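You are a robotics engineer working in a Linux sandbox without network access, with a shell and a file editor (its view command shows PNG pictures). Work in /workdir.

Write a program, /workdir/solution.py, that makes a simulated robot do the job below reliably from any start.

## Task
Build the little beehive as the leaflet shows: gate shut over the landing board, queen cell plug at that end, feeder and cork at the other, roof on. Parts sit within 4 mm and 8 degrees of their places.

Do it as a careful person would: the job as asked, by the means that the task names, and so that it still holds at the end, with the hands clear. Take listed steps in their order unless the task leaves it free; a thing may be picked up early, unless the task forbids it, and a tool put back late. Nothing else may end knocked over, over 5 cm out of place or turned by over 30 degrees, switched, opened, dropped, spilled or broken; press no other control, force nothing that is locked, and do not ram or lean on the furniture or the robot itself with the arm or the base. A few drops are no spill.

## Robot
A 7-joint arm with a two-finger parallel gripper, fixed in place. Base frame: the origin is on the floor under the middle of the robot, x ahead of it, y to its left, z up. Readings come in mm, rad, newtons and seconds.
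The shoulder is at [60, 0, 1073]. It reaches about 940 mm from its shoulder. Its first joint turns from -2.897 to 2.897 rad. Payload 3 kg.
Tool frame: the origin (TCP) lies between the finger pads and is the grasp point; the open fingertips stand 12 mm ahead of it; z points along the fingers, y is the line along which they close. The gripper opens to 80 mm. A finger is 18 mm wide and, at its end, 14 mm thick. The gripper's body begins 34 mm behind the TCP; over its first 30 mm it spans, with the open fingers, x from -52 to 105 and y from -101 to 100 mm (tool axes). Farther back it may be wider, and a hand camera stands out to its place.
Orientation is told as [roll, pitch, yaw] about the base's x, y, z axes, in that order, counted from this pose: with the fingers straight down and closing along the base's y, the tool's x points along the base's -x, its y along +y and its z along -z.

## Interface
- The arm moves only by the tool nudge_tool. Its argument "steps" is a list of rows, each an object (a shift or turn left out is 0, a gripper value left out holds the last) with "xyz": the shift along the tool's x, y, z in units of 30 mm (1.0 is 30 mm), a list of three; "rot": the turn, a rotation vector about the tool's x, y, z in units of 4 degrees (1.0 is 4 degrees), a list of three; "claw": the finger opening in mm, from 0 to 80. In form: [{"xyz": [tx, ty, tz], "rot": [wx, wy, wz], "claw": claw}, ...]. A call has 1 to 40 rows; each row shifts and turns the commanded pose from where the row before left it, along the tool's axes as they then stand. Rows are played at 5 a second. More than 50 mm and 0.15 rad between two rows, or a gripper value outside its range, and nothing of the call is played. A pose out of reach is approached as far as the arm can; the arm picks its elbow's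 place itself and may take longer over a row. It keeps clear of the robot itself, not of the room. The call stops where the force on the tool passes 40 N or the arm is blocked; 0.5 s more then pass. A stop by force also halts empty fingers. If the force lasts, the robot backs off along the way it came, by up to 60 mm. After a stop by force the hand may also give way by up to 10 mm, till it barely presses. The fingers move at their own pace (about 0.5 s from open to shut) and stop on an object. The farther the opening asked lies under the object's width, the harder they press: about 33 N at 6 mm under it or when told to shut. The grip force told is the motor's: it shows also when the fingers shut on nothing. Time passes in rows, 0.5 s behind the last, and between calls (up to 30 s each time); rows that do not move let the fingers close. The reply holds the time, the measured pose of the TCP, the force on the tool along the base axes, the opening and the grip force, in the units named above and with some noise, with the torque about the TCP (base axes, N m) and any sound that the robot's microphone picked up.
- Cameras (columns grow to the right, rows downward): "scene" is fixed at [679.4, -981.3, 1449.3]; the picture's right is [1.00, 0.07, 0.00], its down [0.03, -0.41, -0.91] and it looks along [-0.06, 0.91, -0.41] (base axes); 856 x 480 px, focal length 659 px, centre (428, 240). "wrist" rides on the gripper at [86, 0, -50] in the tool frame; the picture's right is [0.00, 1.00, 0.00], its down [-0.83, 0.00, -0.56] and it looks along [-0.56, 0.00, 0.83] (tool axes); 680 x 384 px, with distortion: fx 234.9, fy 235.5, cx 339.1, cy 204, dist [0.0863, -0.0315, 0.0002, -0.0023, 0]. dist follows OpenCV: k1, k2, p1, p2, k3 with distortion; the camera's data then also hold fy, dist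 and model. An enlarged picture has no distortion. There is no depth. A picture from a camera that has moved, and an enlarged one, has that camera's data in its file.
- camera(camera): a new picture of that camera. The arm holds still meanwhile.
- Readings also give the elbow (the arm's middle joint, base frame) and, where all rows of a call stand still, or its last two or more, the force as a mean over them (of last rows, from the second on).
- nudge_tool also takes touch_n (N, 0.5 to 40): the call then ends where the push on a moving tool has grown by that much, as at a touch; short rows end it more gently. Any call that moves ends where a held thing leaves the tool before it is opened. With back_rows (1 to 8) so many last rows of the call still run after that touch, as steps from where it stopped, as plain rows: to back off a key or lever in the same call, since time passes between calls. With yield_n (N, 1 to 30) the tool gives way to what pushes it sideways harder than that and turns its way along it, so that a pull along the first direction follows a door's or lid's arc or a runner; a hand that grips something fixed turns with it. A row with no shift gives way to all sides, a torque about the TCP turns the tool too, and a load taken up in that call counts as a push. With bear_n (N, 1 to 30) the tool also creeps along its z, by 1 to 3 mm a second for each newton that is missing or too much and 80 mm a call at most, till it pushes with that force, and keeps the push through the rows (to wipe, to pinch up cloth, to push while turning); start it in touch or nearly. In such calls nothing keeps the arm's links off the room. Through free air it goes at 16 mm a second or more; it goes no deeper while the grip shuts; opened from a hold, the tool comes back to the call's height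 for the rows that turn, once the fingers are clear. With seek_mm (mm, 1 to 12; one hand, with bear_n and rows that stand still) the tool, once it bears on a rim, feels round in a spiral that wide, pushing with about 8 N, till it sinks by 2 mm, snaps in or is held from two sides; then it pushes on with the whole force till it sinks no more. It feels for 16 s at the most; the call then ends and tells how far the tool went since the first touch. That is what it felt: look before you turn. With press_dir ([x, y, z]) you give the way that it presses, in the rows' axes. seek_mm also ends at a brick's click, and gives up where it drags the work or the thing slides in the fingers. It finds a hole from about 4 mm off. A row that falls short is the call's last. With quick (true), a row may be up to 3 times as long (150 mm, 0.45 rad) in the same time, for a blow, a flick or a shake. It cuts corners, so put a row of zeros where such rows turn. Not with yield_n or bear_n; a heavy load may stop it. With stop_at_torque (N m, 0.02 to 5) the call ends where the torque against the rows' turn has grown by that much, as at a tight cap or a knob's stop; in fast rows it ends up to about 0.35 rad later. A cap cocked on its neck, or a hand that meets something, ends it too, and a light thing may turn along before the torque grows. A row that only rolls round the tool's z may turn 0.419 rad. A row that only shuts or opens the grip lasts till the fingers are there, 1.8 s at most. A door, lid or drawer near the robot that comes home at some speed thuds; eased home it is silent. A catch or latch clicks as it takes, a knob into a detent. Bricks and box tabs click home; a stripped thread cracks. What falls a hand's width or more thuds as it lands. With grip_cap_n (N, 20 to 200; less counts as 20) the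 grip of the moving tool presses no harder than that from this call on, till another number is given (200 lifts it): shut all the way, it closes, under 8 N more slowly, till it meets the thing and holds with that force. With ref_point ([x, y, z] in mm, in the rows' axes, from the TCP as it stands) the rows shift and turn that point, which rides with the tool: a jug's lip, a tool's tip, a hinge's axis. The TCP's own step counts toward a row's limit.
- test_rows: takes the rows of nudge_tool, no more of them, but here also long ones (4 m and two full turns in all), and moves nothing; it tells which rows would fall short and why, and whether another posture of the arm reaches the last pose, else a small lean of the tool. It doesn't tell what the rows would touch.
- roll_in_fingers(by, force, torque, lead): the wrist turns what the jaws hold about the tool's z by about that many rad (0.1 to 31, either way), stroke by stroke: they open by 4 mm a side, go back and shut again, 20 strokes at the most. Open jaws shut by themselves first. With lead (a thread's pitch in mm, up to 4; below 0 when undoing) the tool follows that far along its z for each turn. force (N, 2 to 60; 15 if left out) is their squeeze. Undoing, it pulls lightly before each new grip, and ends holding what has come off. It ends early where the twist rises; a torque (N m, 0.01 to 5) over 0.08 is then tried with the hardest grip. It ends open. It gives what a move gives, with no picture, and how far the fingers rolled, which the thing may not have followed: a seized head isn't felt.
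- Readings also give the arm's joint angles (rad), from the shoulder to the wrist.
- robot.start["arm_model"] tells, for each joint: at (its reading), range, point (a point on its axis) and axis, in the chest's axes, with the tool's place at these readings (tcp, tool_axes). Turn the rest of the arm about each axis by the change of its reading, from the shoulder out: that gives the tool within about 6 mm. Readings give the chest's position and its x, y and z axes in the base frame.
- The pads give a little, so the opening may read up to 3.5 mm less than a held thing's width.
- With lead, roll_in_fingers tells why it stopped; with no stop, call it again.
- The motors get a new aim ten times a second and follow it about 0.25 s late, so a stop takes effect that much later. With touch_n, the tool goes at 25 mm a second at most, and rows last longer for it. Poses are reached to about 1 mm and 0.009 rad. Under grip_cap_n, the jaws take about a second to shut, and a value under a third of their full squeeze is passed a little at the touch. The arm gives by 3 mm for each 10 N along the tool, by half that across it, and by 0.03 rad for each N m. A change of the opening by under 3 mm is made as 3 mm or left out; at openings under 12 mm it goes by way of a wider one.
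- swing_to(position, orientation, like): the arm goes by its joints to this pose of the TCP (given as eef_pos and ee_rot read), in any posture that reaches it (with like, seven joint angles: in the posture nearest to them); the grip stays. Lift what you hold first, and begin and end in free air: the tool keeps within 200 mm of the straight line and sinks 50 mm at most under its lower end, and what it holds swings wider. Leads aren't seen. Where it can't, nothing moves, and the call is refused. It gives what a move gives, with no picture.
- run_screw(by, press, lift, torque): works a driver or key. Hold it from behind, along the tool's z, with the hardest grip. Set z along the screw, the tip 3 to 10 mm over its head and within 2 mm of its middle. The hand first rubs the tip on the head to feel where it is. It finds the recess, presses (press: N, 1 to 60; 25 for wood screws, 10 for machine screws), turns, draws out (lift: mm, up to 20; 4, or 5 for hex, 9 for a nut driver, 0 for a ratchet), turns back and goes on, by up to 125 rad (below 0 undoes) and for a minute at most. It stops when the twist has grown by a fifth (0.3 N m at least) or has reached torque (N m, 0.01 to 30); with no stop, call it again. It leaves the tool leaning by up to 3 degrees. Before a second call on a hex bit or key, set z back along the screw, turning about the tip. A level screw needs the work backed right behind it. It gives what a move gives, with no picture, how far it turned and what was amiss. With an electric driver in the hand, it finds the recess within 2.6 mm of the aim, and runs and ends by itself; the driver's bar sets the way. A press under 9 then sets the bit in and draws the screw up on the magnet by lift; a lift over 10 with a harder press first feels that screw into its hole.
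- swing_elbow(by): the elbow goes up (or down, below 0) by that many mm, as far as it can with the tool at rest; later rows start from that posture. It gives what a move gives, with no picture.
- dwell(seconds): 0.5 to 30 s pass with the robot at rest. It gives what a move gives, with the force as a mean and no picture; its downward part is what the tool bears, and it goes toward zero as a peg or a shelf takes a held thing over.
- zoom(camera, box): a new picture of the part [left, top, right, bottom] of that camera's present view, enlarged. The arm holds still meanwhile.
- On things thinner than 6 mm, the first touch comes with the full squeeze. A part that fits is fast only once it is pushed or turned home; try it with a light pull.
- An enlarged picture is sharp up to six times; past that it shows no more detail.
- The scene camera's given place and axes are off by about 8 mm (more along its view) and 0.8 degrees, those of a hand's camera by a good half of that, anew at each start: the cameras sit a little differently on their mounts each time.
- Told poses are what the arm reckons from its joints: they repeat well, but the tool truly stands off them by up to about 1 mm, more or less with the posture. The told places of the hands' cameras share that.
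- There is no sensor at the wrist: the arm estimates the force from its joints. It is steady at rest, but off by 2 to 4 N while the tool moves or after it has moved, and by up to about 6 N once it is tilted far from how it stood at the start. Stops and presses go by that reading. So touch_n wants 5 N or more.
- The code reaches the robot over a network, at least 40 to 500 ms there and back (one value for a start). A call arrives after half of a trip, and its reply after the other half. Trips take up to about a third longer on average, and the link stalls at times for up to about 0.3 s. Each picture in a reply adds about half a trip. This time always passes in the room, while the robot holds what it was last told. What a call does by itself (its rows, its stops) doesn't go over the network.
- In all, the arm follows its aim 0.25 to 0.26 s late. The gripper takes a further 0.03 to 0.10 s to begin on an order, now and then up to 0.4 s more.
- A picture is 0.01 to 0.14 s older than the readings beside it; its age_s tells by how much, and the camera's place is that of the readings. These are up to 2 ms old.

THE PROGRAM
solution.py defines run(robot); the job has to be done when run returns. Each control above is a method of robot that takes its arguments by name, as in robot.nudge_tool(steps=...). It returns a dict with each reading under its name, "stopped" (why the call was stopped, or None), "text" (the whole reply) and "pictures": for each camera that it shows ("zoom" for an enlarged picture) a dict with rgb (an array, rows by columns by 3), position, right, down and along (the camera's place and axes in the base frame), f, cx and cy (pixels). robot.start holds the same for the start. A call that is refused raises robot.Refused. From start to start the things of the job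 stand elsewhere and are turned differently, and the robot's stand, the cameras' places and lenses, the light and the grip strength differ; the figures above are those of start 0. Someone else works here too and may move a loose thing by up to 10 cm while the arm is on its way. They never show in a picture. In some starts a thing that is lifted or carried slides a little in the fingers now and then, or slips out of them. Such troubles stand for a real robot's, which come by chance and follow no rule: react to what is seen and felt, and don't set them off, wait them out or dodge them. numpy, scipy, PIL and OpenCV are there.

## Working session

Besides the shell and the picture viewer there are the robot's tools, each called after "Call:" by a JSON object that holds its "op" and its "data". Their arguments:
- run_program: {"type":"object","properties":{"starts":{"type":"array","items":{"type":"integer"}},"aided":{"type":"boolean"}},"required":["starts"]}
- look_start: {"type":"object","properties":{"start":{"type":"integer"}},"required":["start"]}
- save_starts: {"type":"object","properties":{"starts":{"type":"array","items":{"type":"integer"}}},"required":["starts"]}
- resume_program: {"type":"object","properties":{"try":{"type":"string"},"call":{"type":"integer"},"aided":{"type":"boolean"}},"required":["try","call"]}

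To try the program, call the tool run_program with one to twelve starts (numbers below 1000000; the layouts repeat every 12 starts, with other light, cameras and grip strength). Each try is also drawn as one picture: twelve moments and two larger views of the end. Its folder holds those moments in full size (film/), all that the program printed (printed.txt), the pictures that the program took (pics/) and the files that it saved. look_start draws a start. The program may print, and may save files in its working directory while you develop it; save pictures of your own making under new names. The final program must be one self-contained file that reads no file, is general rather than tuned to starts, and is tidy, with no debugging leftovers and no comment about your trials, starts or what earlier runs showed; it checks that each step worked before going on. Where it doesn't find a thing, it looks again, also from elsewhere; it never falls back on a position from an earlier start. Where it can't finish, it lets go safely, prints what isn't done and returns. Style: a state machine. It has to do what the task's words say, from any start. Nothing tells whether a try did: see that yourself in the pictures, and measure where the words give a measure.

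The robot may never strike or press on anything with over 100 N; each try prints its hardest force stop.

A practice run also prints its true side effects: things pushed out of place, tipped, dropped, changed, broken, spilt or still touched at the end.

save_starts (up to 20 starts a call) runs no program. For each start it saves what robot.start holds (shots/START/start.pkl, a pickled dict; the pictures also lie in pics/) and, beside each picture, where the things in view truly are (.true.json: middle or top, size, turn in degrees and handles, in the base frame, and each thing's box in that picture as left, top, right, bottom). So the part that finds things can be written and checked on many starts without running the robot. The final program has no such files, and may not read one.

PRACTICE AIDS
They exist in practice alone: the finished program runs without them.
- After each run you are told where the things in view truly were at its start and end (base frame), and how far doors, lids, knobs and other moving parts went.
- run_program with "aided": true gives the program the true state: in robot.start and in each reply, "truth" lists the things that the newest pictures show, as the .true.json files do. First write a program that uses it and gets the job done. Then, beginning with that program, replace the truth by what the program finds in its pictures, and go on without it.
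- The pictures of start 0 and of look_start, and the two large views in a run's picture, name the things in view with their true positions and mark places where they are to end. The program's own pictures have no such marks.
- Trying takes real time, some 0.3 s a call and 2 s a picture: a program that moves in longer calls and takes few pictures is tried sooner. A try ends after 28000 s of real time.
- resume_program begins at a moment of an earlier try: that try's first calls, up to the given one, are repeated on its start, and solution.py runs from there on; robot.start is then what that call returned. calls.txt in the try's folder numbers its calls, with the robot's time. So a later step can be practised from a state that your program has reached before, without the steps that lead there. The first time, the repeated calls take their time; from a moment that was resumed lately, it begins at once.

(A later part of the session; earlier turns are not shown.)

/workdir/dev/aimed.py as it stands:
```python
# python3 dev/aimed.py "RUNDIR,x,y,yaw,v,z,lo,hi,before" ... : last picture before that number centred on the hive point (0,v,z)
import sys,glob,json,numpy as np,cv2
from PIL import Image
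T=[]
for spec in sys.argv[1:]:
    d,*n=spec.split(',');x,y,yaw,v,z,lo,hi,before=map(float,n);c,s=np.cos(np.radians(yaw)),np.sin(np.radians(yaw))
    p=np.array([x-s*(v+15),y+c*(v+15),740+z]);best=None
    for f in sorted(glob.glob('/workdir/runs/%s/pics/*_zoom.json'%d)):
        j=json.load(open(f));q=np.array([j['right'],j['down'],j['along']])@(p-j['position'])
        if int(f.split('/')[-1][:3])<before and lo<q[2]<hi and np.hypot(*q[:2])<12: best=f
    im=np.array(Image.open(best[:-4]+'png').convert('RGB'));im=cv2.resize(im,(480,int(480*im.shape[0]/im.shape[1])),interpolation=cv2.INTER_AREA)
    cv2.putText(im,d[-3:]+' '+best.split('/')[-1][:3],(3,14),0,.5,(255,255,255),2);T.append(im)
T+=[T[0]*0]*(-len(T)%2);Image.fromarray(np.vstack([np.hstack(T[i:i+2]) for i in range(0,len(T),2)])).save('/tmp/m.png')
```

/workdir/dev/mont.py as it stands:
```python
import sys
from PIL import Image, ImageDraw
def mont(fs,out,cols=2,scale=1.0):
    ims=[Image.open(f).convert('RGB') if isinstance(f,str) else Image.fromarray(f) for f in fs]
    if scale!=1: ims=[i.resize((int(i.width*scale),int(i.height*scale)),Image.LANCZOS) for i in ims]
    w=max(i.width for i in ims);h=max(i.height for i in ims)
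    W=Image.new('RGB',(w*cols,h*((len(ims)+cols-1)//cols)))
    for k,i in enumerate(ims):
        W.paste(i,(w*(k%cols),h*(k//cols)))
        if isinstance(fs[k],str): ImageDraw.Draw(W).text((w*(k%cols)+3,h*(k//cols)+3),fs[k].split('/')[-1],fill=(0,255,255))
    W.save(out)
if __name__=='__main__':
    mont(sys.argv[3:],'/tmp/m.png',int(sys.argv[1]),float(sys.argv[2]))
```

View /tmp/m.png

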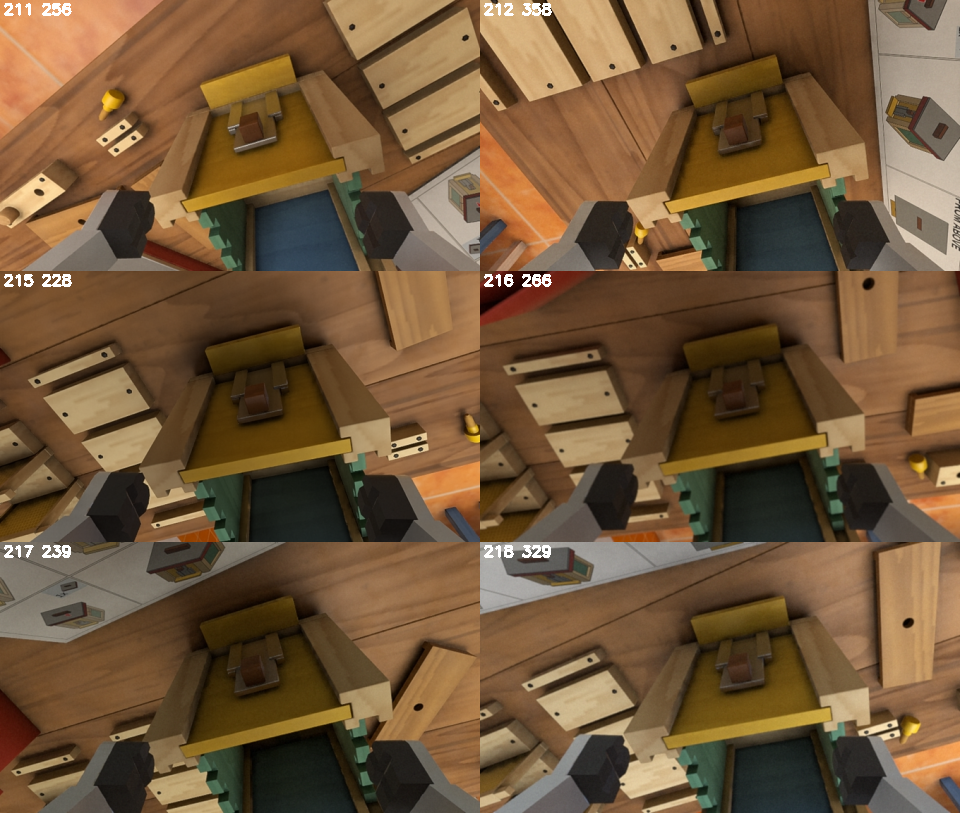

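Call:
{"op": "run_program", "data": {"starts": [223,224,225,226,227,228,229,230,231,232,233,234]}}

```text
start 223: the program ran to its end; ended at 1102 s after 640 calls; force stops 0; side effects: none; picture: runs/052_start223/film.png
truly, at the start (base frame, mm): hive floor middle [576.0, 298.0, 816.0], turned -61.0 degrees; notched side wall middle [421.0, 407.0, 790.0], turned -45.0 degrees; notched side wall middle [470.0, 456.0, 790.0], turned -45.0 degrees; blue end wall middle [520.0, 506.0, 804.0], turned -45.0 degrees; entrance wall middle [357.0, 343.0, 804.0], turned -45.0 degrees; wax frame middle [247.0, 481.0, 782.0], turned -45.0 degrees; wax frame middle [293.0, 527.0, 782.0], turned -45.0 degrees; wax frame middle [339.0, 573.0, 782.0], turned -45.0 degrees; red feeder middle [420.0, 707.0, 782.0], turned -109.0 degrees; entrance gate middle [433.0, 188.0, 745.0], turned -115.0 degrees; cover board middle [708.0, 199.0, 748.0], turned 47.0 degrees; cover board middle [754.0, 49.0, 748.0], turned -58.0 degrees; queen cell plug middle [560.0, 97.0, 750.0], turned -119.0 degrees; cork stopper middle [732.0, -32.0, 773.0], turned -45.0 degrees; hive roof middle [907.0, 164.0, 766.0], turned 156.0 degrees
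truly, at the end (base frame, mm): hive floor middle [576.0, 296.0, 816.0], turned -61.0 degrees; notched side wall middle [621.0, 245.0, 814.0], turned 29.0 degrees; entrance wall middle [521.0, 265.0, 828.0], turned -61.0 degrees; entrance gate middle [510.0, 260.0, 809.0], turned -61.0 degrees; cover board middle [614.0, 317.0, 864.0], turned 119.0 degrees; cover board middle [562.0, 288.0, 864.0], turned -61.0 degrees; hive roof middle [589.0, 302.0, 897.0], turned -61.0 degrees; leaflet middle [763.0, 546.0, 873.0], turned -31.0 degrees
The hive is built.

start 224: the program ran to its end; ended at 942 s after 586 calls; force stops 0; side effects: none; picture: runs/052_start224/film.png
truly, at the start (base frame, mm): hive floor middle [663.0, 384.0, 816.0], turned -134.0 degrees; notched side wall middle [421.0, 407.0, 790.0], turned -45.0 degrees; notched side wall middle [470.0, 456.0, 790.0], turned -45.0 degrees; blue end wall middle [520.0, 506.0, 804.0], turned -45.0 degrees; entrance wall middle [357.0, 343.0, 804.0], turned -45.0 degrees; wax frame middle [247.0, 481.0, 782.0], turned -45.0 degrees; wax frame middle [293.0, 527.0, 782.0], turned -45.0 degrees; wax frame middle [339.0, 573.0, 782.0], turned -45.0 degrees; red feeder middle [419.0, 663.0, 782.0], turned 125.0 degrees; entrance gate middle [513.0, 227.0, 745.0], turned -40.0 degrees; cover board middle [706.0, 157.0, 748.0], turned 47.0 degrees; cover board middle [774.0, 11.0, 748.0], turned -49.0 degrees; queen cell plug middle [591.0, 157.0, 750.0], turned -166.0 degrees; cork stopper middle [732.0, -32.0, 773.0], turned -45.0 degrees; hive roof middle [928.0, 114.0, 766.0], turned -55.0 degrees
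truly, at the end (base frame, mm): hive floor middle [661.0, 387.0, 816.0], turned -134.0 degrees; notched side wall middle [626.0, 330.0, 814.0], turned -44.0 degrees; blue end wall middle [726.0, 325.0, 828.0], turned -134.0 degrees; cover board middle [652.0, 398.0, 864.0], turned 46.0 degrees; cover board middle [693.0, 358.0, 864.0], turned -134.0 degrees; hive roof middle [672.0, 375.0, 897.0], turned -134.0 degrees; leaflet middle [856.0, 538.0, 873.0], turned -45.0 degrees
Setback: the roof is not where it was
The hive is built.

start 225: the program ran to its end; ended at 1066 s after 649 calls; force stops 0; side effects: none; picture: runs/052_start225/film.png
truly, at the start (base frame, mm): hive floor middle [586.0, -35.0, 816.0], turned -89.0 degrees; notched side wall middle [585.0, 140.0, 790.0], turned -90.0 degrees; notched side wall middle [655.0, 140.0, 790.0], turned -90.0 degrees; blue end wall middle [725.0, 140.0, 804.0], turned -90.0 degrees; entrance wall middle [495.0, 140.0, 804.0], turned -90.0 degrees; wax frame middle [515.0, 315.0, 782.0], turned -90.0 degrees; wax frame middle [580.0, 315.0, 782.0], turned -90.0 degrees; wax frame middle [645.0, 315.0, 782.0], turned -90.0 degrees; red feeder middle [878.0, 373.0, 782.0], turned -34.0 degrees; entrance gate middle [561.0, -196.0, 745.0], turned 130.0 degrees; cover board middle [665.0, -212.0, 748.0], turned 24.0 degrees; cover board middle [575.0, -397.0, 748.0], turned -95.0 degrees; queen cell plug middle [523.0, -280.0, 750.0], turned 121.0 degrees; cork stopper middle [495.0, -390.0, 773.0], turned -90.0 degrees; hive roof middle [759.0, -495.0, 766.0], turned 45.0 degrees
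truly, at the end (base frame, mm): hive floor middle [584.0, -35.0, 816.0], turned -90.0 degrees; notched side wall middle [599.0, -101.0, 814.0], turned -180.0 degrees; entrance wall middle [521.0, -36.0, 828.0], turned -89.0 degrees; entrance gate middle [508.0, -36.0, 809.0], turned -89.0 degrees; cover board middle [568.0, -35.0, 864.0], turned 90.0 degrees; cover board middle [628.0, -35.0, 864.0], turned -89.0 degrees; hive roof middle [598.0, -36.0, 897.0], turned 90.0 degrees; leaflet middle [952.0, 63.0, 873.0], turned -80.0 degrees
Setback: the arm did not arrive (stopped in row 4: the held thing left the tool; the commanded pose is now the measured one)
Setback: the first cover slipped out of the fingers
The hive is built.

start 226: the program ran to its end; ended at 1303 s after 694 calls; force stops 0; side effects: none; picture: runs/052_start226/film.png
truly, at the start (base frame, mm): hive floor middle [618.0, 310.0, 816.0], turned -44.0 degrees; notched side wall middle [456.0, 442.0, 790.0], turned -45.0 degrees; notched side wall middle [506.0, 491.0, 790.0], turned -45.0 degrees; blue end wall middle [555.0, 541.0, 804.0], turned -45.0 degrees; entrance wall middle [392.0, 378.0, 804.0], turned -45.0 degrees; wax frame middle [283.0, 516.0, 782.0], turned -45.0 degrees; wax frame middle [329.0, 562.0, 782.0], turned -45.0 degrees; wax frame middle [375.0, 608.0, 782.0], turned -45.0 degrees; red feeder middle [543.0, 712.0, 782.0], turned -143.0 degrees; entrance gate middle [511.0, 184.0, 745.0], turned -64.0 degrees; cover board middle [765.0, 247.0, 748.0], turned 48.0 degrees; cover board middle [799.0, 79.0, 748.0], turned -45.0 degrees; queen cell plug middle [645.0, 98.0, 750.0], turned 123.0 degrees; cork stopper middle [767.0, 4.0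, 773.0], turned -45.0 degrees; hive roof middle [922.0, 180.0, 766.0], turned 47.0 degrees
truly, at the end (base frame, mm): hive floor middle [617.0, 308.0, 816.0], turned -44.0 degrees; notched side wall middle [674.0, 273.0, 814.0], turned -134.0 degrees; entrance wall middle [573.0, 264.0, 828.0], turned -44.0 degrees; entrance gate middle [565.0, 254.0, 809.0], turned -45.0 degrees; cover board middle [648.0, 340.0, 864.0], turned 135.0 degrees; cover board middle [606.0, 298.0, 864.0], turned -44.0 degrees; hive roof middle [628.0, 319.0, 897.0], turned 136.0 degrees; leaflet middle [884.0, 548.0, 873.0], turned -48.0 degrees
Setback: the arm did not arrive (stopped in row 4: the held thing left the tool; the commanded pose is now the measured one)
Setback: the second frame slipped out of the fingers
Setback: the arm did not arrive (stopped in row 9: the held thing left the tool; the commanded pose is now the measured one)
Setback: the first cover slipped out of the fingers
Setback: the arm did not arrive (stopped in row 4: the held thing left the tool; the commanded pose is now the measured one)
Setback: the second cover slipped out of the fingers
The hive is built.

start 227: the program ran to its end; ended at 941 s after 621 calls; force stops 0; side effects: none; picture: runs/052_start227/film.png
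truly, at the start (base frame, mm): hive floor middle [491.0, 423.0, 816.0], turned 128.0 degrees; notched side wall middle [350.0, 548.0, 790.0], turned -45.0 degrees; notched side wall middle [400.0, 598.0, 790.0], turned -45.0 degrees; blue end wall middle [449.0, 647.0, 804.0], turned -45.0 degrees; entrance wall middle [286.0, 484.0, 804.0], turned -45.0 degrees; wax frame middle [177.0, 622.0, 782.0], turned -45.0 degrees; wax frame middle [223.0, 668.0, 782.0], turned -45.0 degrees; wax frame middle [269.0, 714.0, 782.0], turned -45.0 degrees; red feeder middle [398.0, 769.0, 782.0], turned 137.0 degrees; entrance gate middle [576.0, 292.0, 745.0], turned 117.0 degrees; cover board middle [696.0, 382.0, 748.0], turned 48.0 degrees; cover board middle [723.0, 175.0, 748.0], turned -45.0 degrees; queen cell plug middle [578.0, 191.0, 750.0], turned -31.0 degrees; cork stopper middle [661.0, 110.0, 773.0], turned -45.0 degrees; hive roof middle [913.0, 274.0, 766.0], turned 87.0 degrees
truly, at the end (base frame, mm): hive floor middle [542.0, 502.0, 816.0], turned 129.0 degrees; notched side wall middle [572.0, 441.0, 814.0], turned -141.0 degrees; blue end wall middle [472.0, 446.0, 828.0], turned -51.0 degrees; cover board middle [508.0, 474.0, 864.0], turned 129.0 degrees; cover board middle [554.0, 511.0, 864.0], turned -51.0 degrees; hive roof middle [530.0, 492.0, 897.0], turned 129.0 degrees; leaflet middle [714.0, 706.0, 873.0], turned -49.0 degrees
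Setback: the hive is not where it was
The hive is built.

start 228: the program ran to its end; ended at 904 s after 591 calls; force stops 0; side effects: none; picture: runs/052_start228/film.png
truly, at the start (base frame, mm): hive floor middle [561.0, 330.0, 816.0], turned 138.0 degrees; notched side wall middle [385.0, 442.0, 790.0], turned -45.0 degrees; notched side wall middle [435.0, 491.0, 790.0], turned -45.0 degrees; blue end wall middle [484.0, 541.0, 804.0], turned -45.0 degrees; entrance wall middle [322.0, 378.0, 804.0], turned -45.0 degrees; wax frame middle [212.0, 516.0, 782.0], turned -45.0 degrees; wax frame middle [258.0, 562.0, 782.0], turned -45.0 degrees; wax frame middle [304.0, 608.0, 782.0], turned -45.0 degrees; red feeder middle [578.0, 576.0, 782.0], turned 152.0 degrees; entrance gate middle [546.0, 170.0, 758.0], turned 125.0 degrees; cover board middle [752.0, 325.0, 748.0], turned 49.0 degrees; cover board middle [733.0, 103.0, 748.0], turned -43.0 degrees; queen cell plug middle [624.0, 75.0, 750.0], turned 152.0 degrees; cork stopper middle [697.0, 4.0, 773.0], turned -45.0 degrees; hive roof middle [891.0, 187.0, 766.0], turned -114.0 degrees
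truly, at the end (base frame, mm): hive floor middle [565.0, 333.0, 816.0], turned 138.0 degrees; notched side wall middle [605.0, 278.0, 814.0], turned -132.0 degrees; blue end wall middle [505.0, 267.0, 828.0], turned -42.0 degrees; cover board middle [536.0, 301.0, 864.0], turned 138.0 degrees; cover board middle [576.0, 345.0, 864.0], turned -42.0 degrees; hive roof middle [555.0, 321.0, 897.0], turned -42.0 degrees; leaflet middle [789.0, 600.0, 873.0], turned -50.0 degrees
The hive is built.

start 229: the program ran to its end; ended at 1108 s after 485 calls; force stops 0; side effects: none; picture: runs/052_start229/film.png
truly, at the start (base frame, mm): hive floor middle [546.0, 502.0, 816.0], turned 133.0 degrees; notched side wall middle [315.0, 513.0, 790.0], turned -45.0 degrees; notched side wall middle [364.0, 562.0, 790.0], turned -45.0 degrees; blue end wall middle [414.0, 612.0, 804.0], turned -45.0 degrees; entrance wall middle [251.0, 449.0, 804.0], turned -45.0 degrees; wax frame middle [141.0, 587.0, 782.0], turned -45.0 degrees; wax frame middle [187.0, 633.0, 782.0], turned -45.0 degrees; wax frame middle [233.0, 679.0, 782.0], turned -45.0 degrees; red feeder middle [361.0, 796.0, 782.0], turned 46.0 degrees; entrance gate middle [422.0, 303.0, 745.0], turned 102.0 degrees; cover board middle [604.0, 321.0, 748.0], turned 12.0 degrees; cover board middle [713.0, 121.0, 748.0], turned -25.0 degrees; queen cell plug middle [504.0, 255.0, 750.0], turned -117.0 degrees; cork stopper middle [626.0, 74.0, 773.0], turned -45.0 degrees; hive roof middle [890.0, 319.0, 766.0], turned -120.0 degrees
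truly, at the end (base frame, mm): hive floor middle [547.0, 503.0, 816.0], turned 133.0 degrees; notched side wall middle [491.0, 541.0, 814.0], turned -137.0 degrees; notched side wall middle [581.0, 444.0, 814.0], turned 43.0 degrees; blue end wall middle [414.0, 612.0, 804.0], turned -45.0 degrees; wax frame middle [141.0, 587.0, 782.0], turned -45.0 degrees; wax frame middle [187.0, 633.0, 782.0], turned -45.0 degrees; wax frame middle [233.0, 679.0, 782.0], turned -45.0 degrees; red feeder middle [361.0, 796.0, 782.0], turned 46.0 degrees; entrance gate middle [422.0, 303.0, 745.0], turned 102.0 degrees; cover board middle [604.0, 321.0, 748.0], turned 12.0 degrees; cover board middle [713.0, 121.0, 748.0], turned -25.0 degrees; queen cell plug middle [504.0, 255.0, 750.0], turned -117.0 degrees; cork stopper middle [626.0, 74.0, 773.0], turned -45.0 degrees; hive roof middle [890.0, 319.0, 766.0], turned -120.0 degrees
Setback: the arm did not arrive (stopped in row 7: the held thing left the tool; the commanded pose is now the measured one)
Setback: the entrance wall slipped out of the fingers
Setback: the entrance is not in sight
Setback: the entrance is not in sight
Setback: the entrance is not in sight
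Setback: the entrance is not in sight
Setback: the entrance is not in sight
Setback: the entrance is not in sight
Setback: the entrance is not in sight
Not done: entrance wall, blue wall, gate, first frame, second frame, third frame, feeder, first cover, second cover, queen cell plug, cork, roof

start 230: the program ran to its end; ended at 983 s after 627 calls; force stops 0; side effects: none; picture: runs/052_start230/film.png
truly, at the start (base frame, mm): hive floor middle [491.0, 392.0, 816.0], turned 125.0 degrees; notched side wall middle [315.0, 513.0, 790.0], turned -45.0 degrees; notched side wall middle [364.0, 562.0, 790.0], turned -45.0 degrees; blue end wall middle [414.0, 612.0, 804.0], turned -45.0 degrees; entrance wall middle [251.0, 449.0, 804.0], turned -45.0 degrees; wax frame middle [141.0, 587.0, 782.0], turned -45.0 degrees; wax frame middle [187.0, 633.0, 782.0], turned -45.0 degrees; wax frame middle [233.0, 679.0, 782.0], turned -45.0 degrees; red feeder middle [367.0, 839.0, 782.0], turned 175.0 degrees; entrance gate middle [410.0, 208.0, 745.0], turned -123.0 degrees; cover board middle [629.0, 274.0, 748.0], turned -144.0 degrees; cover board middle [680.0, 106.0, 748.0], turned 138.0 degrees; queen cell plug middle [497.0, 175.0, 750.0], turned 105.0 degrees; cork stopper middle [626.0, 74.0, 773.0], turned -45.0 degrees; hive roof middle [836.0, 241.0, 766.0], turned 42.0 degrees
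truly, at the end (base frame, mm): hive floor middle [494.0, 393.0, 816.0], turned 125.0 degrees; notched side wall middle [520.0, 331.0, 814.0], turned -145.0 degrees; blue end wall middle [421.0, 341.0, 828.0], turned -55.0 degrees; cover board middle [458.0, 368.0, 864.0], turned -55.0 degrees; cover board middle [506.0, 402.0, 864.0], turned 125.0 degrees; hive roof middle [482.0, 384.0, 897.0], turned 125.0 degrees; leaflet middle [631.0, 637.0, 873.0], turned -55.0 degrees
The hive is built.

start 231: the program ran to its end; ended at 931 s after 555 calls; force stops 0; side effects: none; picture: runs/052_start231/film.png
truly, at the start (base frame, mm): hive floor middle [593.0, 309.0, 816.0], turned -43.0 degrees; notched side wall middle [421.0, 407.0, 790.0], turned -45.0 degrees; notched side wall middle [470.0, 456.0, 790.0], turned -45.0 degrees; blue end wall middle [520.0, 506.0, 804.0], turned -45.0 degrees; entrance wall middle [357.0, 343.0, 804.0], turned -45.0 degrees; wax frame middle [247.0, 481.0, 782.0], turned -45.0 degrees; wax frame middle [293.0, 527.0, 782.0], turned -45.0 degrees; wax frame middle [339.0, 573.0, 782.0], turned -45.0 degrees; red feeder middle [521.0, 683.0, 782.0], turned -63.0 degrees; entrance gate middle [676.0, 123.0, 745.0], turned 54.0 degrees; cover board middle [780.0, 259.0, 748.0], turned 47.0 degrees; cover board middle [817.0, 43.0, 748.0], turned -52.0 degrees; queen cell plug middle [534.0, 156.0, 750.0], turned 77.0 degrees; cork stopper middle [732.0, -32.0, 773.0], turned -45.0 degrees; hive roof middle [917.0, 177.0, 766.0], turned -54.0 degrees
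truly, at the end (base frame, mm): hive floor middle [592.0, 308.0, 816.0], turned -43.0 degrees; notched side wall middle [650.0, 274.0, 814.0], turned -133.0 degrees; entrance wall middle [549.0, 262.0, 828.0], turned -43.0 degrees; entrance gate middle [541.0, 253.0, 809.0], turned -43.0 degrees; cover board middle [622.0, 339.0, 864.0], turned 137.0 degrees; cover board middle [582.0, 296.0, 864.0], turned -43.0 degrees; hive roof middle [603.0, 319.0, 897.0], turned -43.0 degrees; leaflet middle [817.0, 549.0, 873.0], turned -43.0 degrees
Setback: the roof is not where it was
The hive is built.

start 232: the program ran to its end; ended at 976 s after 594 calls; force stops 0; side effects: none; picture: runs/052_start232/film.png
truly, at the start (base frame, mm): hive floor middle [522.0, 311.0, 816.0], turned -43.0 degrees; notched side wall middle [385.0, 442.0, 790.0], turned -45.0 degrees; notched side wall middle [435.0, 491.0, 790.0], turned -45.0 degrees; blue end wall middle [484.0, 541.0, 804.0], turned -45.0 degrees; entrance wall middle [322.0, 378.0, 804.0], turned -45.0 degrees; wax frame middle [212.0, 516.0, 782.0], turned -45.0 degrees; wax frame middle [258.0, 562.0, 782.0], turned -45.0 degrees; wax frame middle [304.0, 608.0, 782.0], turned -45.0 degrees; red feeder middle [389.0, 726.0, 782.0], turned 120.0 degrees; entrance gate middle [552.0, 142.0, 785.0], turned -45.0 degrees; cover board middle [693.0, 244.0, 748.0], turned 40.0 degrees; cover board middle [758.0, 42.0, 748.0], turned -37.0 degrees; queen cell plug middle [578.0, 189.0, 750.0], turned -175.0 degrees; cork stopper middle [697.0, 4.0, 773.0], turned -45.0 degrees; hive roof middle [924.0, 161.0, 766.0], turned -60.0 degrees
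truly, at the end (base frame, mm): hive floor middle [521.0, 310.0, 816.0], turned -43.0 degrees; notched side wall middle [579.0, 276.0, 814.0], turned -133.0 degrees; entrance wall middle [478.0, 263.0, 828.0], turned -43.0 degrees; entrance gate middle [470.0, 255.0, 809.0], turned -43.0 degrees; cover board middle [510.0, 299.0, 864.0], turned 137.0 degrees; cover board middle [551.0, 343.0, 864.0], turned -43.0 degrees; hive roof middle [531.0, 319.0, 897.0], turned -43.0 degrees; leaflet middle [766.0, 556.0, 873.0], turned -55.0 degrees
The hive is built.

start 233: the program ran to its end; ended at 1019 s after 615 calls; force stops 0; side effects: none; picture: runs/052_start233/film.png
truly, at the start (base frame, mm): hive floor middle [471.0, 363.0, 816.0], turned -46.0 degrees; notched side wall middle [350.0, 477.0, 790.0], turned -45.0 degrees; notched side wall middle [400.0, 527.0, 790.0], turned -45.0 degrees; blue end wall middle [449.0, 576.0, 804.0], turned -45.0 degrees; entrance wall middle [286.0, 414.0, 804.0], turned -45.0 degrees; wax frame middle [177.0, 552.0, 782.0], turned -45.0 degrees; wax frame middle [223.0, 598.0, 782.0], turned -45.0 degrees; wax frame middle [269.0, 643.0, 782.0], turned -45.0 degrees; red feeder middle [381.0, 735.0, 782.0], turned -171.0 degrees; entrance gate middle [589.0, 206.0, 745.0], turned 115.0 degrees; cover board middle [630.0, 315.0, 748.0], turned 58.0 degrees; cover board middle [688.0, 156.0, 748.0], turned -45.0 degrees; queen cell plug middle [575.0, 85.0, 750.0], turned -136.0 degrees; cork stopper middle [661.0, 39.0, 773.0], turned -45.0 degrees; hive roof middle [905.0, 221.0, 766.0], turned 21.0 degrees; leaflet middle [678.0, 597.0, 873.0], turned -43.0 degrees
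truly, at the end (base frame, mm): hive floor middle [472.0, 362.0, 816.0], turned -46.0 degrees; notched side wall middle [528.0, 326.0, 814.0], turned -136.0 degrees; entrance wall middle [426.0, 318.0, 828.0], turned -46.0 degrees; entrance gate middle [418.0, 309.0, 809.0], turned -46.0 degrees; cover board middle [503.0, 394.0, 864.0], turned 134.0 degrees; cover board middle [460.0, 352.0, 864.0], turned -46.0 degrees; hive roof middle [482.0, 373.0, 897.0], turned 135.0 degrees; leaflet middle [678.0, 597.0, 873.0], turned -43.0 degrees
The hive is built.

start 234: the program ran to its end; ended at 1138 s after 594 calls; force stops 0; side effects: none; picture: runs/052_start234/film.png
truly, at the start (base frame, mm): hive floor middle [538.0, 376.0, 816.0], turned -39.0 degrees; notched side wall middle [385.0, 513.0, 790.0], turned -45.0 degrees; notched side wall middle [435.0, 562.0, 790.0], turned -45.0 degrees; blue end wall middle [484.0, 612.0, 804.0], turned -45.0 degrees; entrance wall middle [322.0, 449.0, 804.0], turned -45.0 degrees; wax frame middle [212.0, 587.0, 782.0], turned -45.0 degrees; wax frame middle [258.0, 633.0, 782.0], turned -45.0 degrees; wax frame middle [304.0, 679.0, 782.0], turned -45.0 degrees; red feeder middle [400.0, 771.0, 782.0], turned -179.0 degrees; entrance gate middle [449.0, 237.0, 745.0], turned 88.0 degrees; cover board middle [674.0, 297.0, 748.0], turned 48.0 degrees; cover board middle [762.0, 104.0, 748.0], turned -45.0 degrees; queen cell plug middle [609.0, 148.0, 750.0], turned -95.0 degrees; cork stopper middle [697.0, 74.0, 773.0], turned -45.0 degrees; hive roof middle [851.0, 246.0, 766.0], turned 45.0 degrees
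truly, at the end (base frame, mm): hive floor middle [536.0, 375.0, 816.0], turned -40.0 degrees; notched side wall middle [596.0, 344.0, 814.0], turned -130.0 degrees; entrance wall middle [496.0, 326.0, 828.0], turned -40.0 degrees; entrance gate middle [488.0, 317.0, 809.0], turned -40.0 degrees; cover board middle [565.0, 410.0, 864.0], turned 140.0 degrees; cover board middle [527.0, 364.0, 864.0], turned -40.0 degrees; hive roof middle [547.0, 386.0, 897.0], turned 140.0 degrees
The hive is built.
```

```bash
cd /workdir; cmp solution.py final_051.py && echo same; ls runs/052_start229 runs/052_start229/film; ls runs/052_start229/pics | wc -l; grep -n -B3 -A3 "left the tool" runs/052_start229/calls.txt | head -20
```

```text
same
runs/052_start229:
calls.txt
film
film.png
pics
printed.txt
solution.py

runs/052_start229/film:
00_0s.png
01_38s.png
02_87s.png
03_131s.png
04_172s.png
05_259s.png
06_342s.png
07_486s.png
08_606s.png
09_833s.png
10_981s.png
11_1108s.png
380
```

View /workdir/runs/052_start229/film.png

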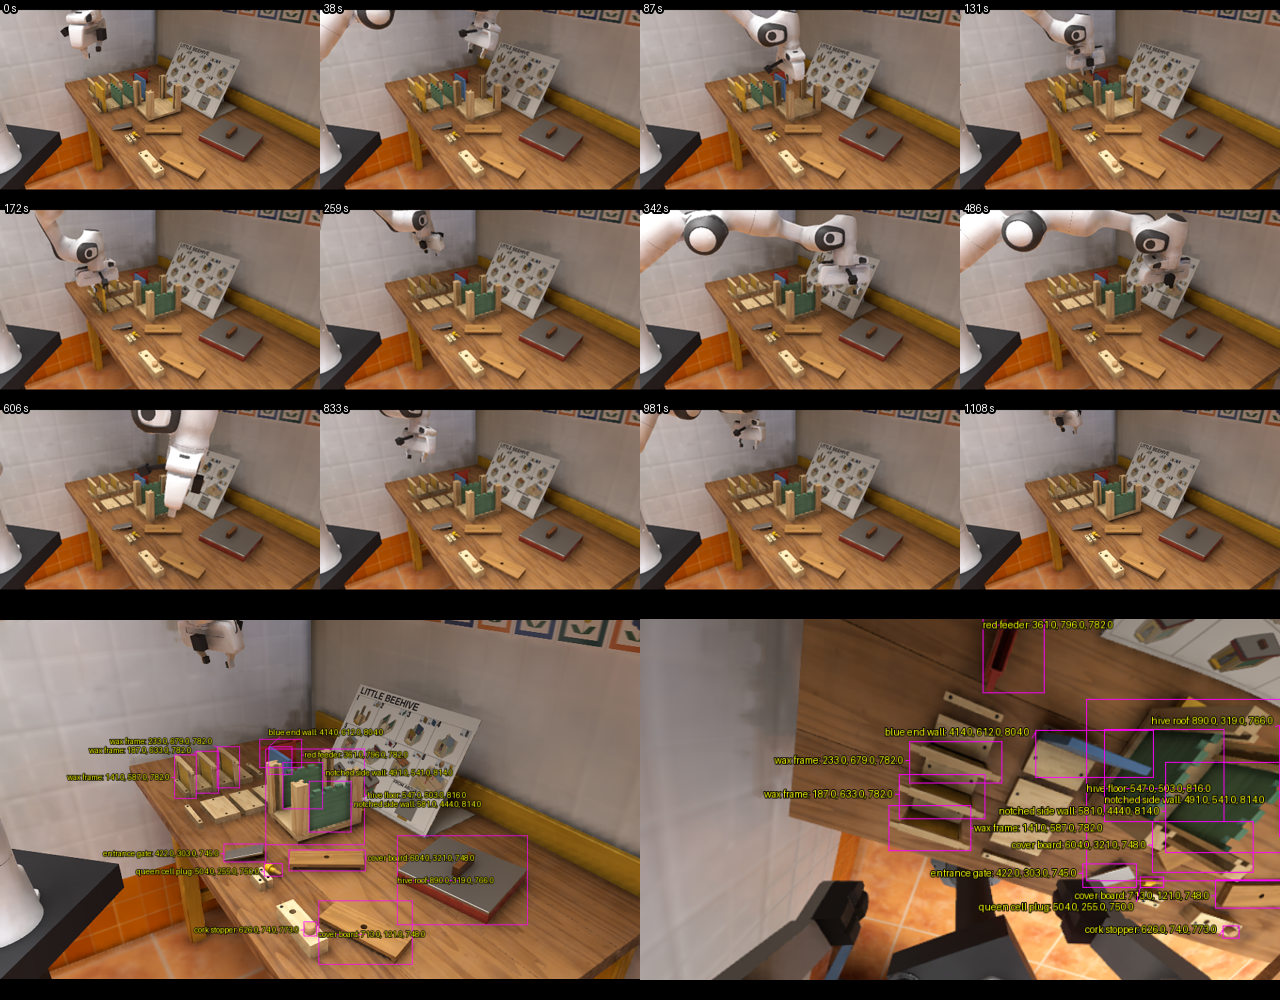

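```bash
cd /workdir; awk '$2>165 && $2<215' runs/052_start229/calls.txt | cut -c1-100 | head -50; ls runs/052_start229/pics | grep png | awk -F_ '$1>108 && $1<160' | tr '\n' ' '
```

```text
93 165.8 s nudge_tool
94 168.4 s nudge_tool
95 168.5 s zoom
96 169.7 s nudge_tool
97 172.2 s nudge_tool
98 173.3 s nudge_tool
99 174.7 s nudge_tool
100 174.8 s zoom
101 176.9 s nudge_tool
102 177.7 s nudge_tool
103 178.9 s nudge_tool
104 182.1 s nudge_tool
105 182.2 s zoom
106 183.2 s nudge_tool
107 185.8 s nudge_tool
108 185.8 s zoom
109 189.1 s nudge_tool
110 189.2 s zoom
111 192.4 s nudge_tool
112 192.5 s zoom
113 200.5 s nudge_tool
114 205.3 s nudge_tool
115 205.6 s zoom
116 208.8 s nudge_tool
117 209.7 s swing_elbow
118 209.8 s zoom
119 213.0 s nudge_tool
120 214.3 s swing_elbow
121 214.4 s zoom
110_zoom.png 114_zoom.png 120_zoom.png 126_zoom.png 129_zoom.png 131_zoom.png 134_zoom.png 138_zoom.png 141_zoom.png 144_zoom.png 148_zoom.png 153_zoom.png 155_zoom.png 157_zoom.png 
```

```bash
cd /workdir/runs/052_start229/pics; python3 /workdir/dev/mont.py 3 0.55 110_zoom.png 114_zoom.png 120_zoom.png 126_zoom.png 129_zoom.png 131_zoom.png 134_zoom.png 138_zoom.png 141_zoom.png; ls | grep png | awk -F_ '$1>95 && $1<116' | tr '\n' ' '
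```

```text
097_zoom.png 099_zoom.png 107_zoom.png 110_zoom.png 114_zoom.png 
```

View /tmp/m.png

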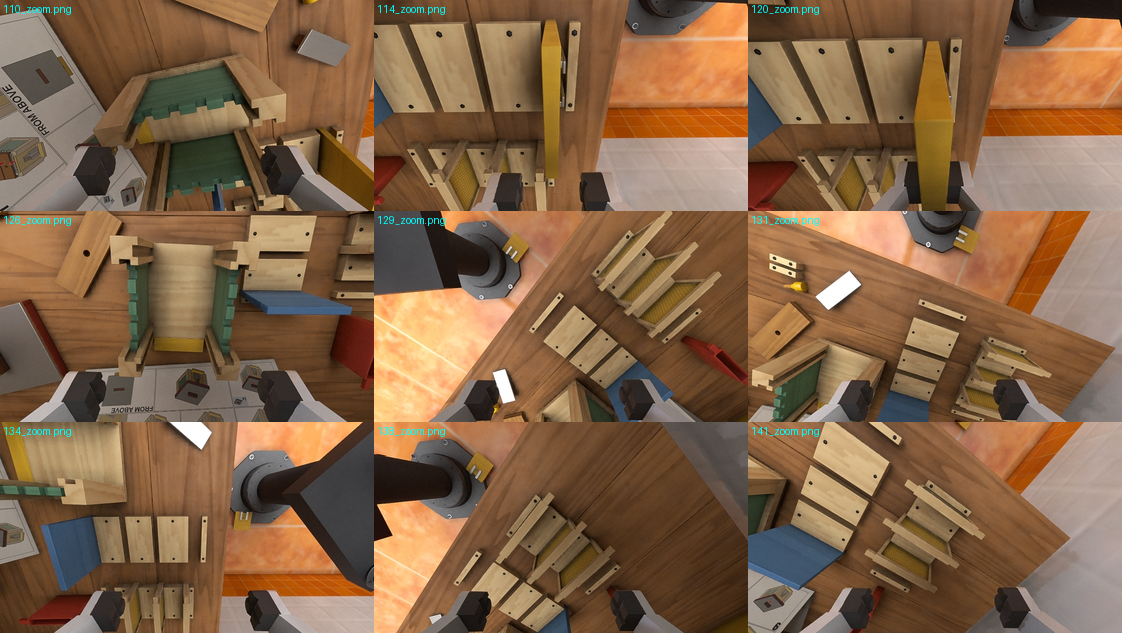

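```bash
cd /workdir; sed -i 's/^run=sys.argv\[1\]; dirs=sorted(glob.glob(.\/workdir\/runs\/%s_\*.%run));/run=sys.argv[1]; dirs=[d for d in sorted(glob.glob("\/workdir\/runs\/%s_*"%run)) if "is built" in open(d+"\/printed.txt").read()];/' dev/inner.py; python3 dev/inner.py 052 576,296,-61 661,387,-134 584,-35,-90 617,308,-44 542,502,129 565,333,138 494,393,125 592,308,-43 521,310,-43 472,362,-46 536,375,-40 && cp /tmp/m.png /tmp/inner052.png; python3 dev/aimed.py 052_start224,661,387,-134,-90,69,200,400,380 052_start227,542,502,129,-90,69,200,400,380 052_start228,565,333,138,-90,69,200,400,380 052_start230,494,393,125,-90,69,200,400,380 && cp /tmp/m.png /tmp/gate052.png; sed -n 1,30p solution.py; grep -n "#" solution.py | grep -v -- "-----"; grep -n "print(" solution.py
```

```text
"""Builds the little beehive.

Lengths are in mm, angles in degrees unless a name says otherwise, and poses
are 4x4 matrices.  Every part has a solid model that is fitted to the edges in
the wrist camera's pictures.  A state machine follows the leaflet's steps and
checks each one in a fresh picture before it goes on.
"""
import collections
import contextlib
import dataclasses
import functools
import heapq
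import itertools

import cv2
import numpy as np
from scipy.optimize import least_squares
from scipy.spatial.transform import Rotation


# ---------------------------------------------------------------- geometry

UP = np.array([0.0, 0.0, 1.0])


def shift(x=0.0, y=0.0, z=0.0):
    pose = np.eye(4)
    pose[:3, 3] = x, y, z
    return pose

335:# How things stand on the table, and how else they may come to rest, the more usual ways first.
856:# Tones of upward faces relative to the table's (redness, yellowness, brightness) and how much they vary.
1219:    # -- room to move
1307:    # -- looking
2148:# How parts are apt to come to rest short of their places.
2165:EAR_PLAY = 1.5  # an ear that sticks out farther is in the way of the covers' lips
2202:    # -- where things belong
2230:    # -- states
2479:            self.moves += 4  # a move that shifts the hive is not to be made often
2196:                print(f"{type(trouble).__name__}: {trouble}")
2649:        print("The hive is built.")
2657:        print("Not done:", ", ".join(step.name for step in STEPS if step.name not in self.built))
```

View /tmp/inner052.png

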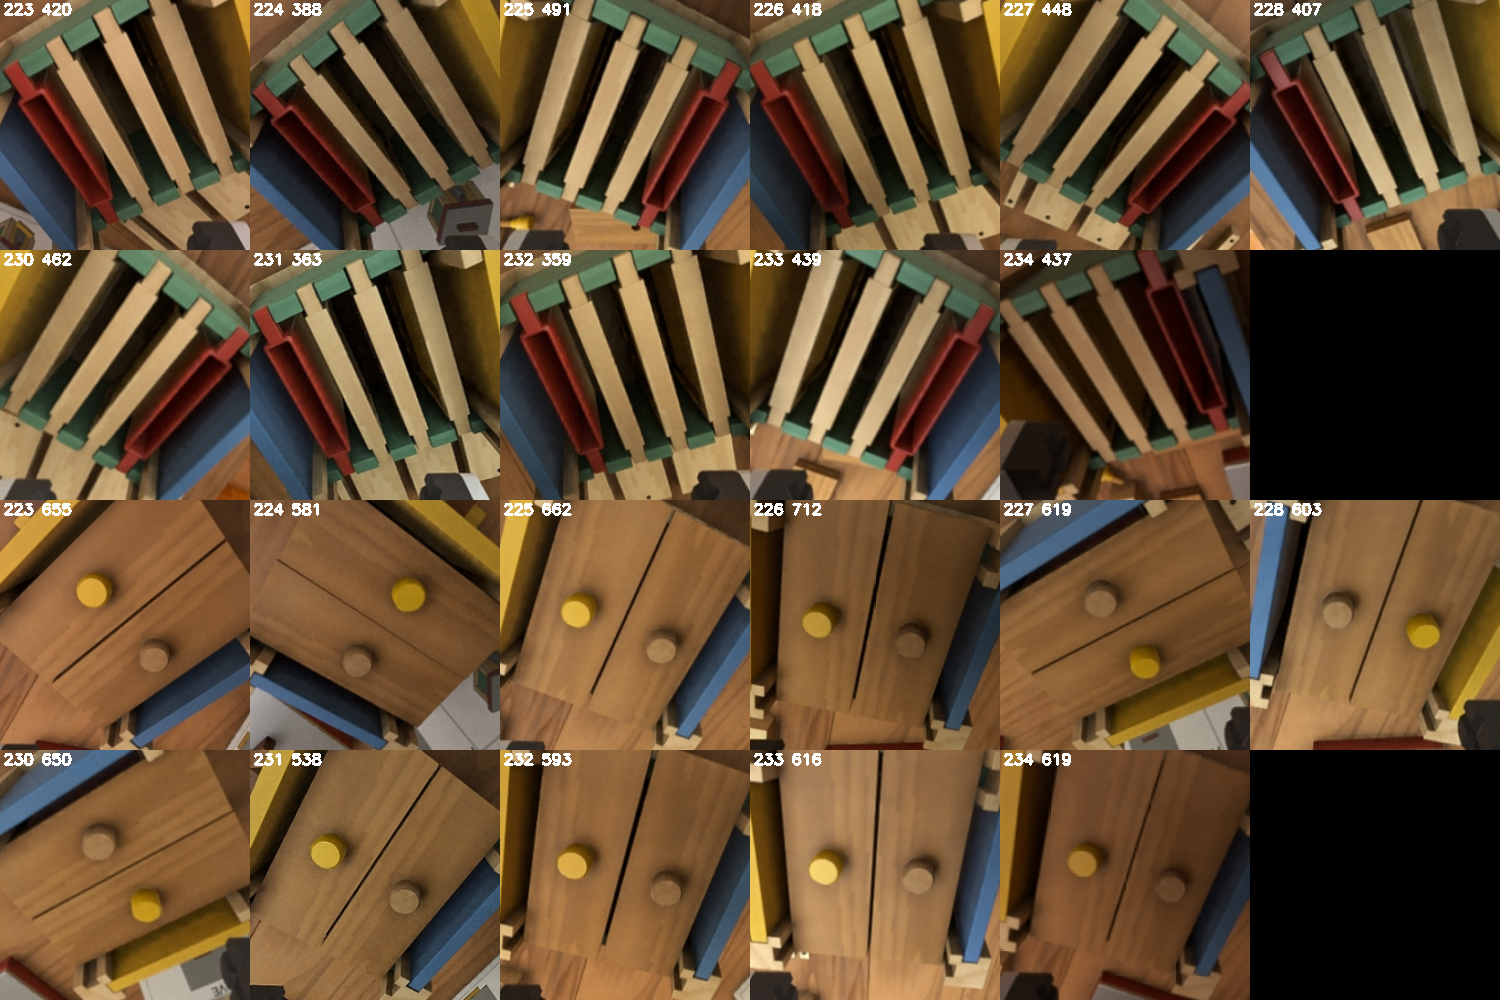

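View /tmp/gate052.png

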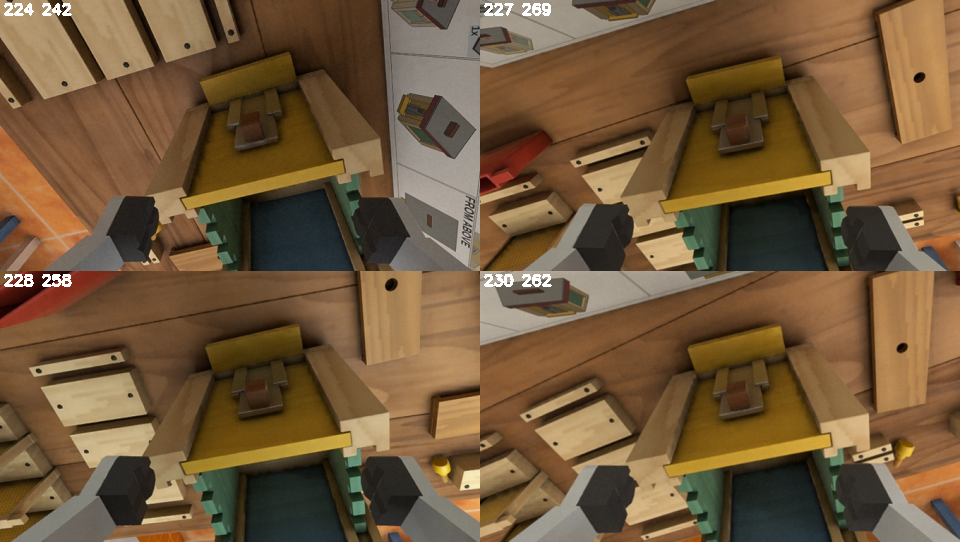

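```bash
cd /workdir; cat > /tmp/meas.py <<'EOF'
import numpy as np
# start: hive, cover, cover, roof, gate (x, y, turn) as told at the end of each try
D={211:[(575,296,-61),(614,318,119),(563,288,-61),(589,303,119)],
212:[(662,384,-134),(693,353,45),(651,394,-134),(672,373,46)],
213:[(674,-51,-90),(659,-52,90),(717,-50,-90),(688,-52,90),(598,-51,-90)],
214:[(617,308,-44),(648,339,136),(606,297,-44),(626,318,136),(564,254,-44)],
215:[(493,425,129),(459,397,128),(505,434,-51),(482,416,129)],
216:[(564,333,138),(535,300,139),(574,344,-42),(553,322,-41)],
217:[(549,504,134),(560,515,134),(518,473,133),(538,493,-46)],
218:[(494,394,125),(459,370,-55),(507,403,125),(483,386,125)],
219:[(593,307,-43),(623,339,138),(583,296,-43),(605,318,-43),(542,253,-43)],
220:[(522,312,-43),(513,300,137),(553,344,-43),(533,323,-43),(471,256,-43)],
221:[(472,362,-46),(503,394,134),(461,352,-46),(482,372,134),(418,310,-45)],
222:[(537,377,-39),(564,412,141),(527,366,141),(547,387,141),(489,318,-39)],
223:[(576,296,-61),(614,317,119),(562,288,-61),(589,302,-61),(510,260,-61)],
224:[(661,387,-134),(652,398,46),(693,358,-134),(672,375,-134)],
225:[(584,-35,-90),(568,-35,90),(628,-35,-89),(598,-36,90),(508,-36,-89)],
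226:[(617,308,-44),(648,340,135),(606,298,-44),(628,319,136),(565,254,-45)],
227:[(542,502,129),(508,474,129),(554,511,-51),(530,492,129)],
228:[(565,333,138),(536,301,138),(576,345,-42),(555,321,-42)],
230:[(494,393,125),(458,368,-55),(506,402,125),(482,384,125)],
231:[(592,308,-43),(622,339,137),(582,296,-43),(603,319,-43),(541,253,-43)],
232:[(521,310,-43),(510,299,137),(551,343,-43),(531,319,-43),(470,255,-43)],
233:[(472,362,-46),(503,394,134),(460,352,-46),(482,373,135),(418,309,-46)],
234:[(536,375,-40),(565,410,140),(527,364,-40),(547,386,140),(488,317,-40)]}
worst={}
for s,(h,*P) in D.items():
    c,n=np.cos(np.radians(h[2])),np.sin(np.radians(h[2]))
    for name,p in zip(('cover','cover','roof','gate'),P):
        dx,dy=p[0]-h[0],p[1]-h[1];u,v=c*dx+n*dy,-n*dx+c*dy-15
        goal={'cover':29.5*np.sign(v),'roof':0,'gate':-90.5}[name]
        e,a=np.hypot(u,v-goal),abs((p[2]-h[2]+90)%180-90)
        w=worst.get(name,(0,0,0));worst[name]=(max(w[0],round(e,1)),max(w[1],a),s if e>w[0] else w[2])
print(len(D),worst)
EOF
python3 /tmp/meas.py; cmp solution.py final_051.py && cmp solution.py runs/052_start234/solution.py && echo "solution.py is the file that was run"; grep -c "slipped out" runs/05[12]_*/printed.txt | grep -v ":0"
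```

```text
23 {'cover': (np.float64(2.1), 1, 218), 'roof': (np.float64(2.0), 1, 232), 'gate': (np.float64(1.3), 1, 219)}
solution.py is the file that was run
runs/051_start211/printed.txt:1
runs/051_start212/printed.txt:5
runs/052_start225/printed.txt:1
runs/052_start226/printed.txt:3
runs/052_start229/printed.txt:1
```

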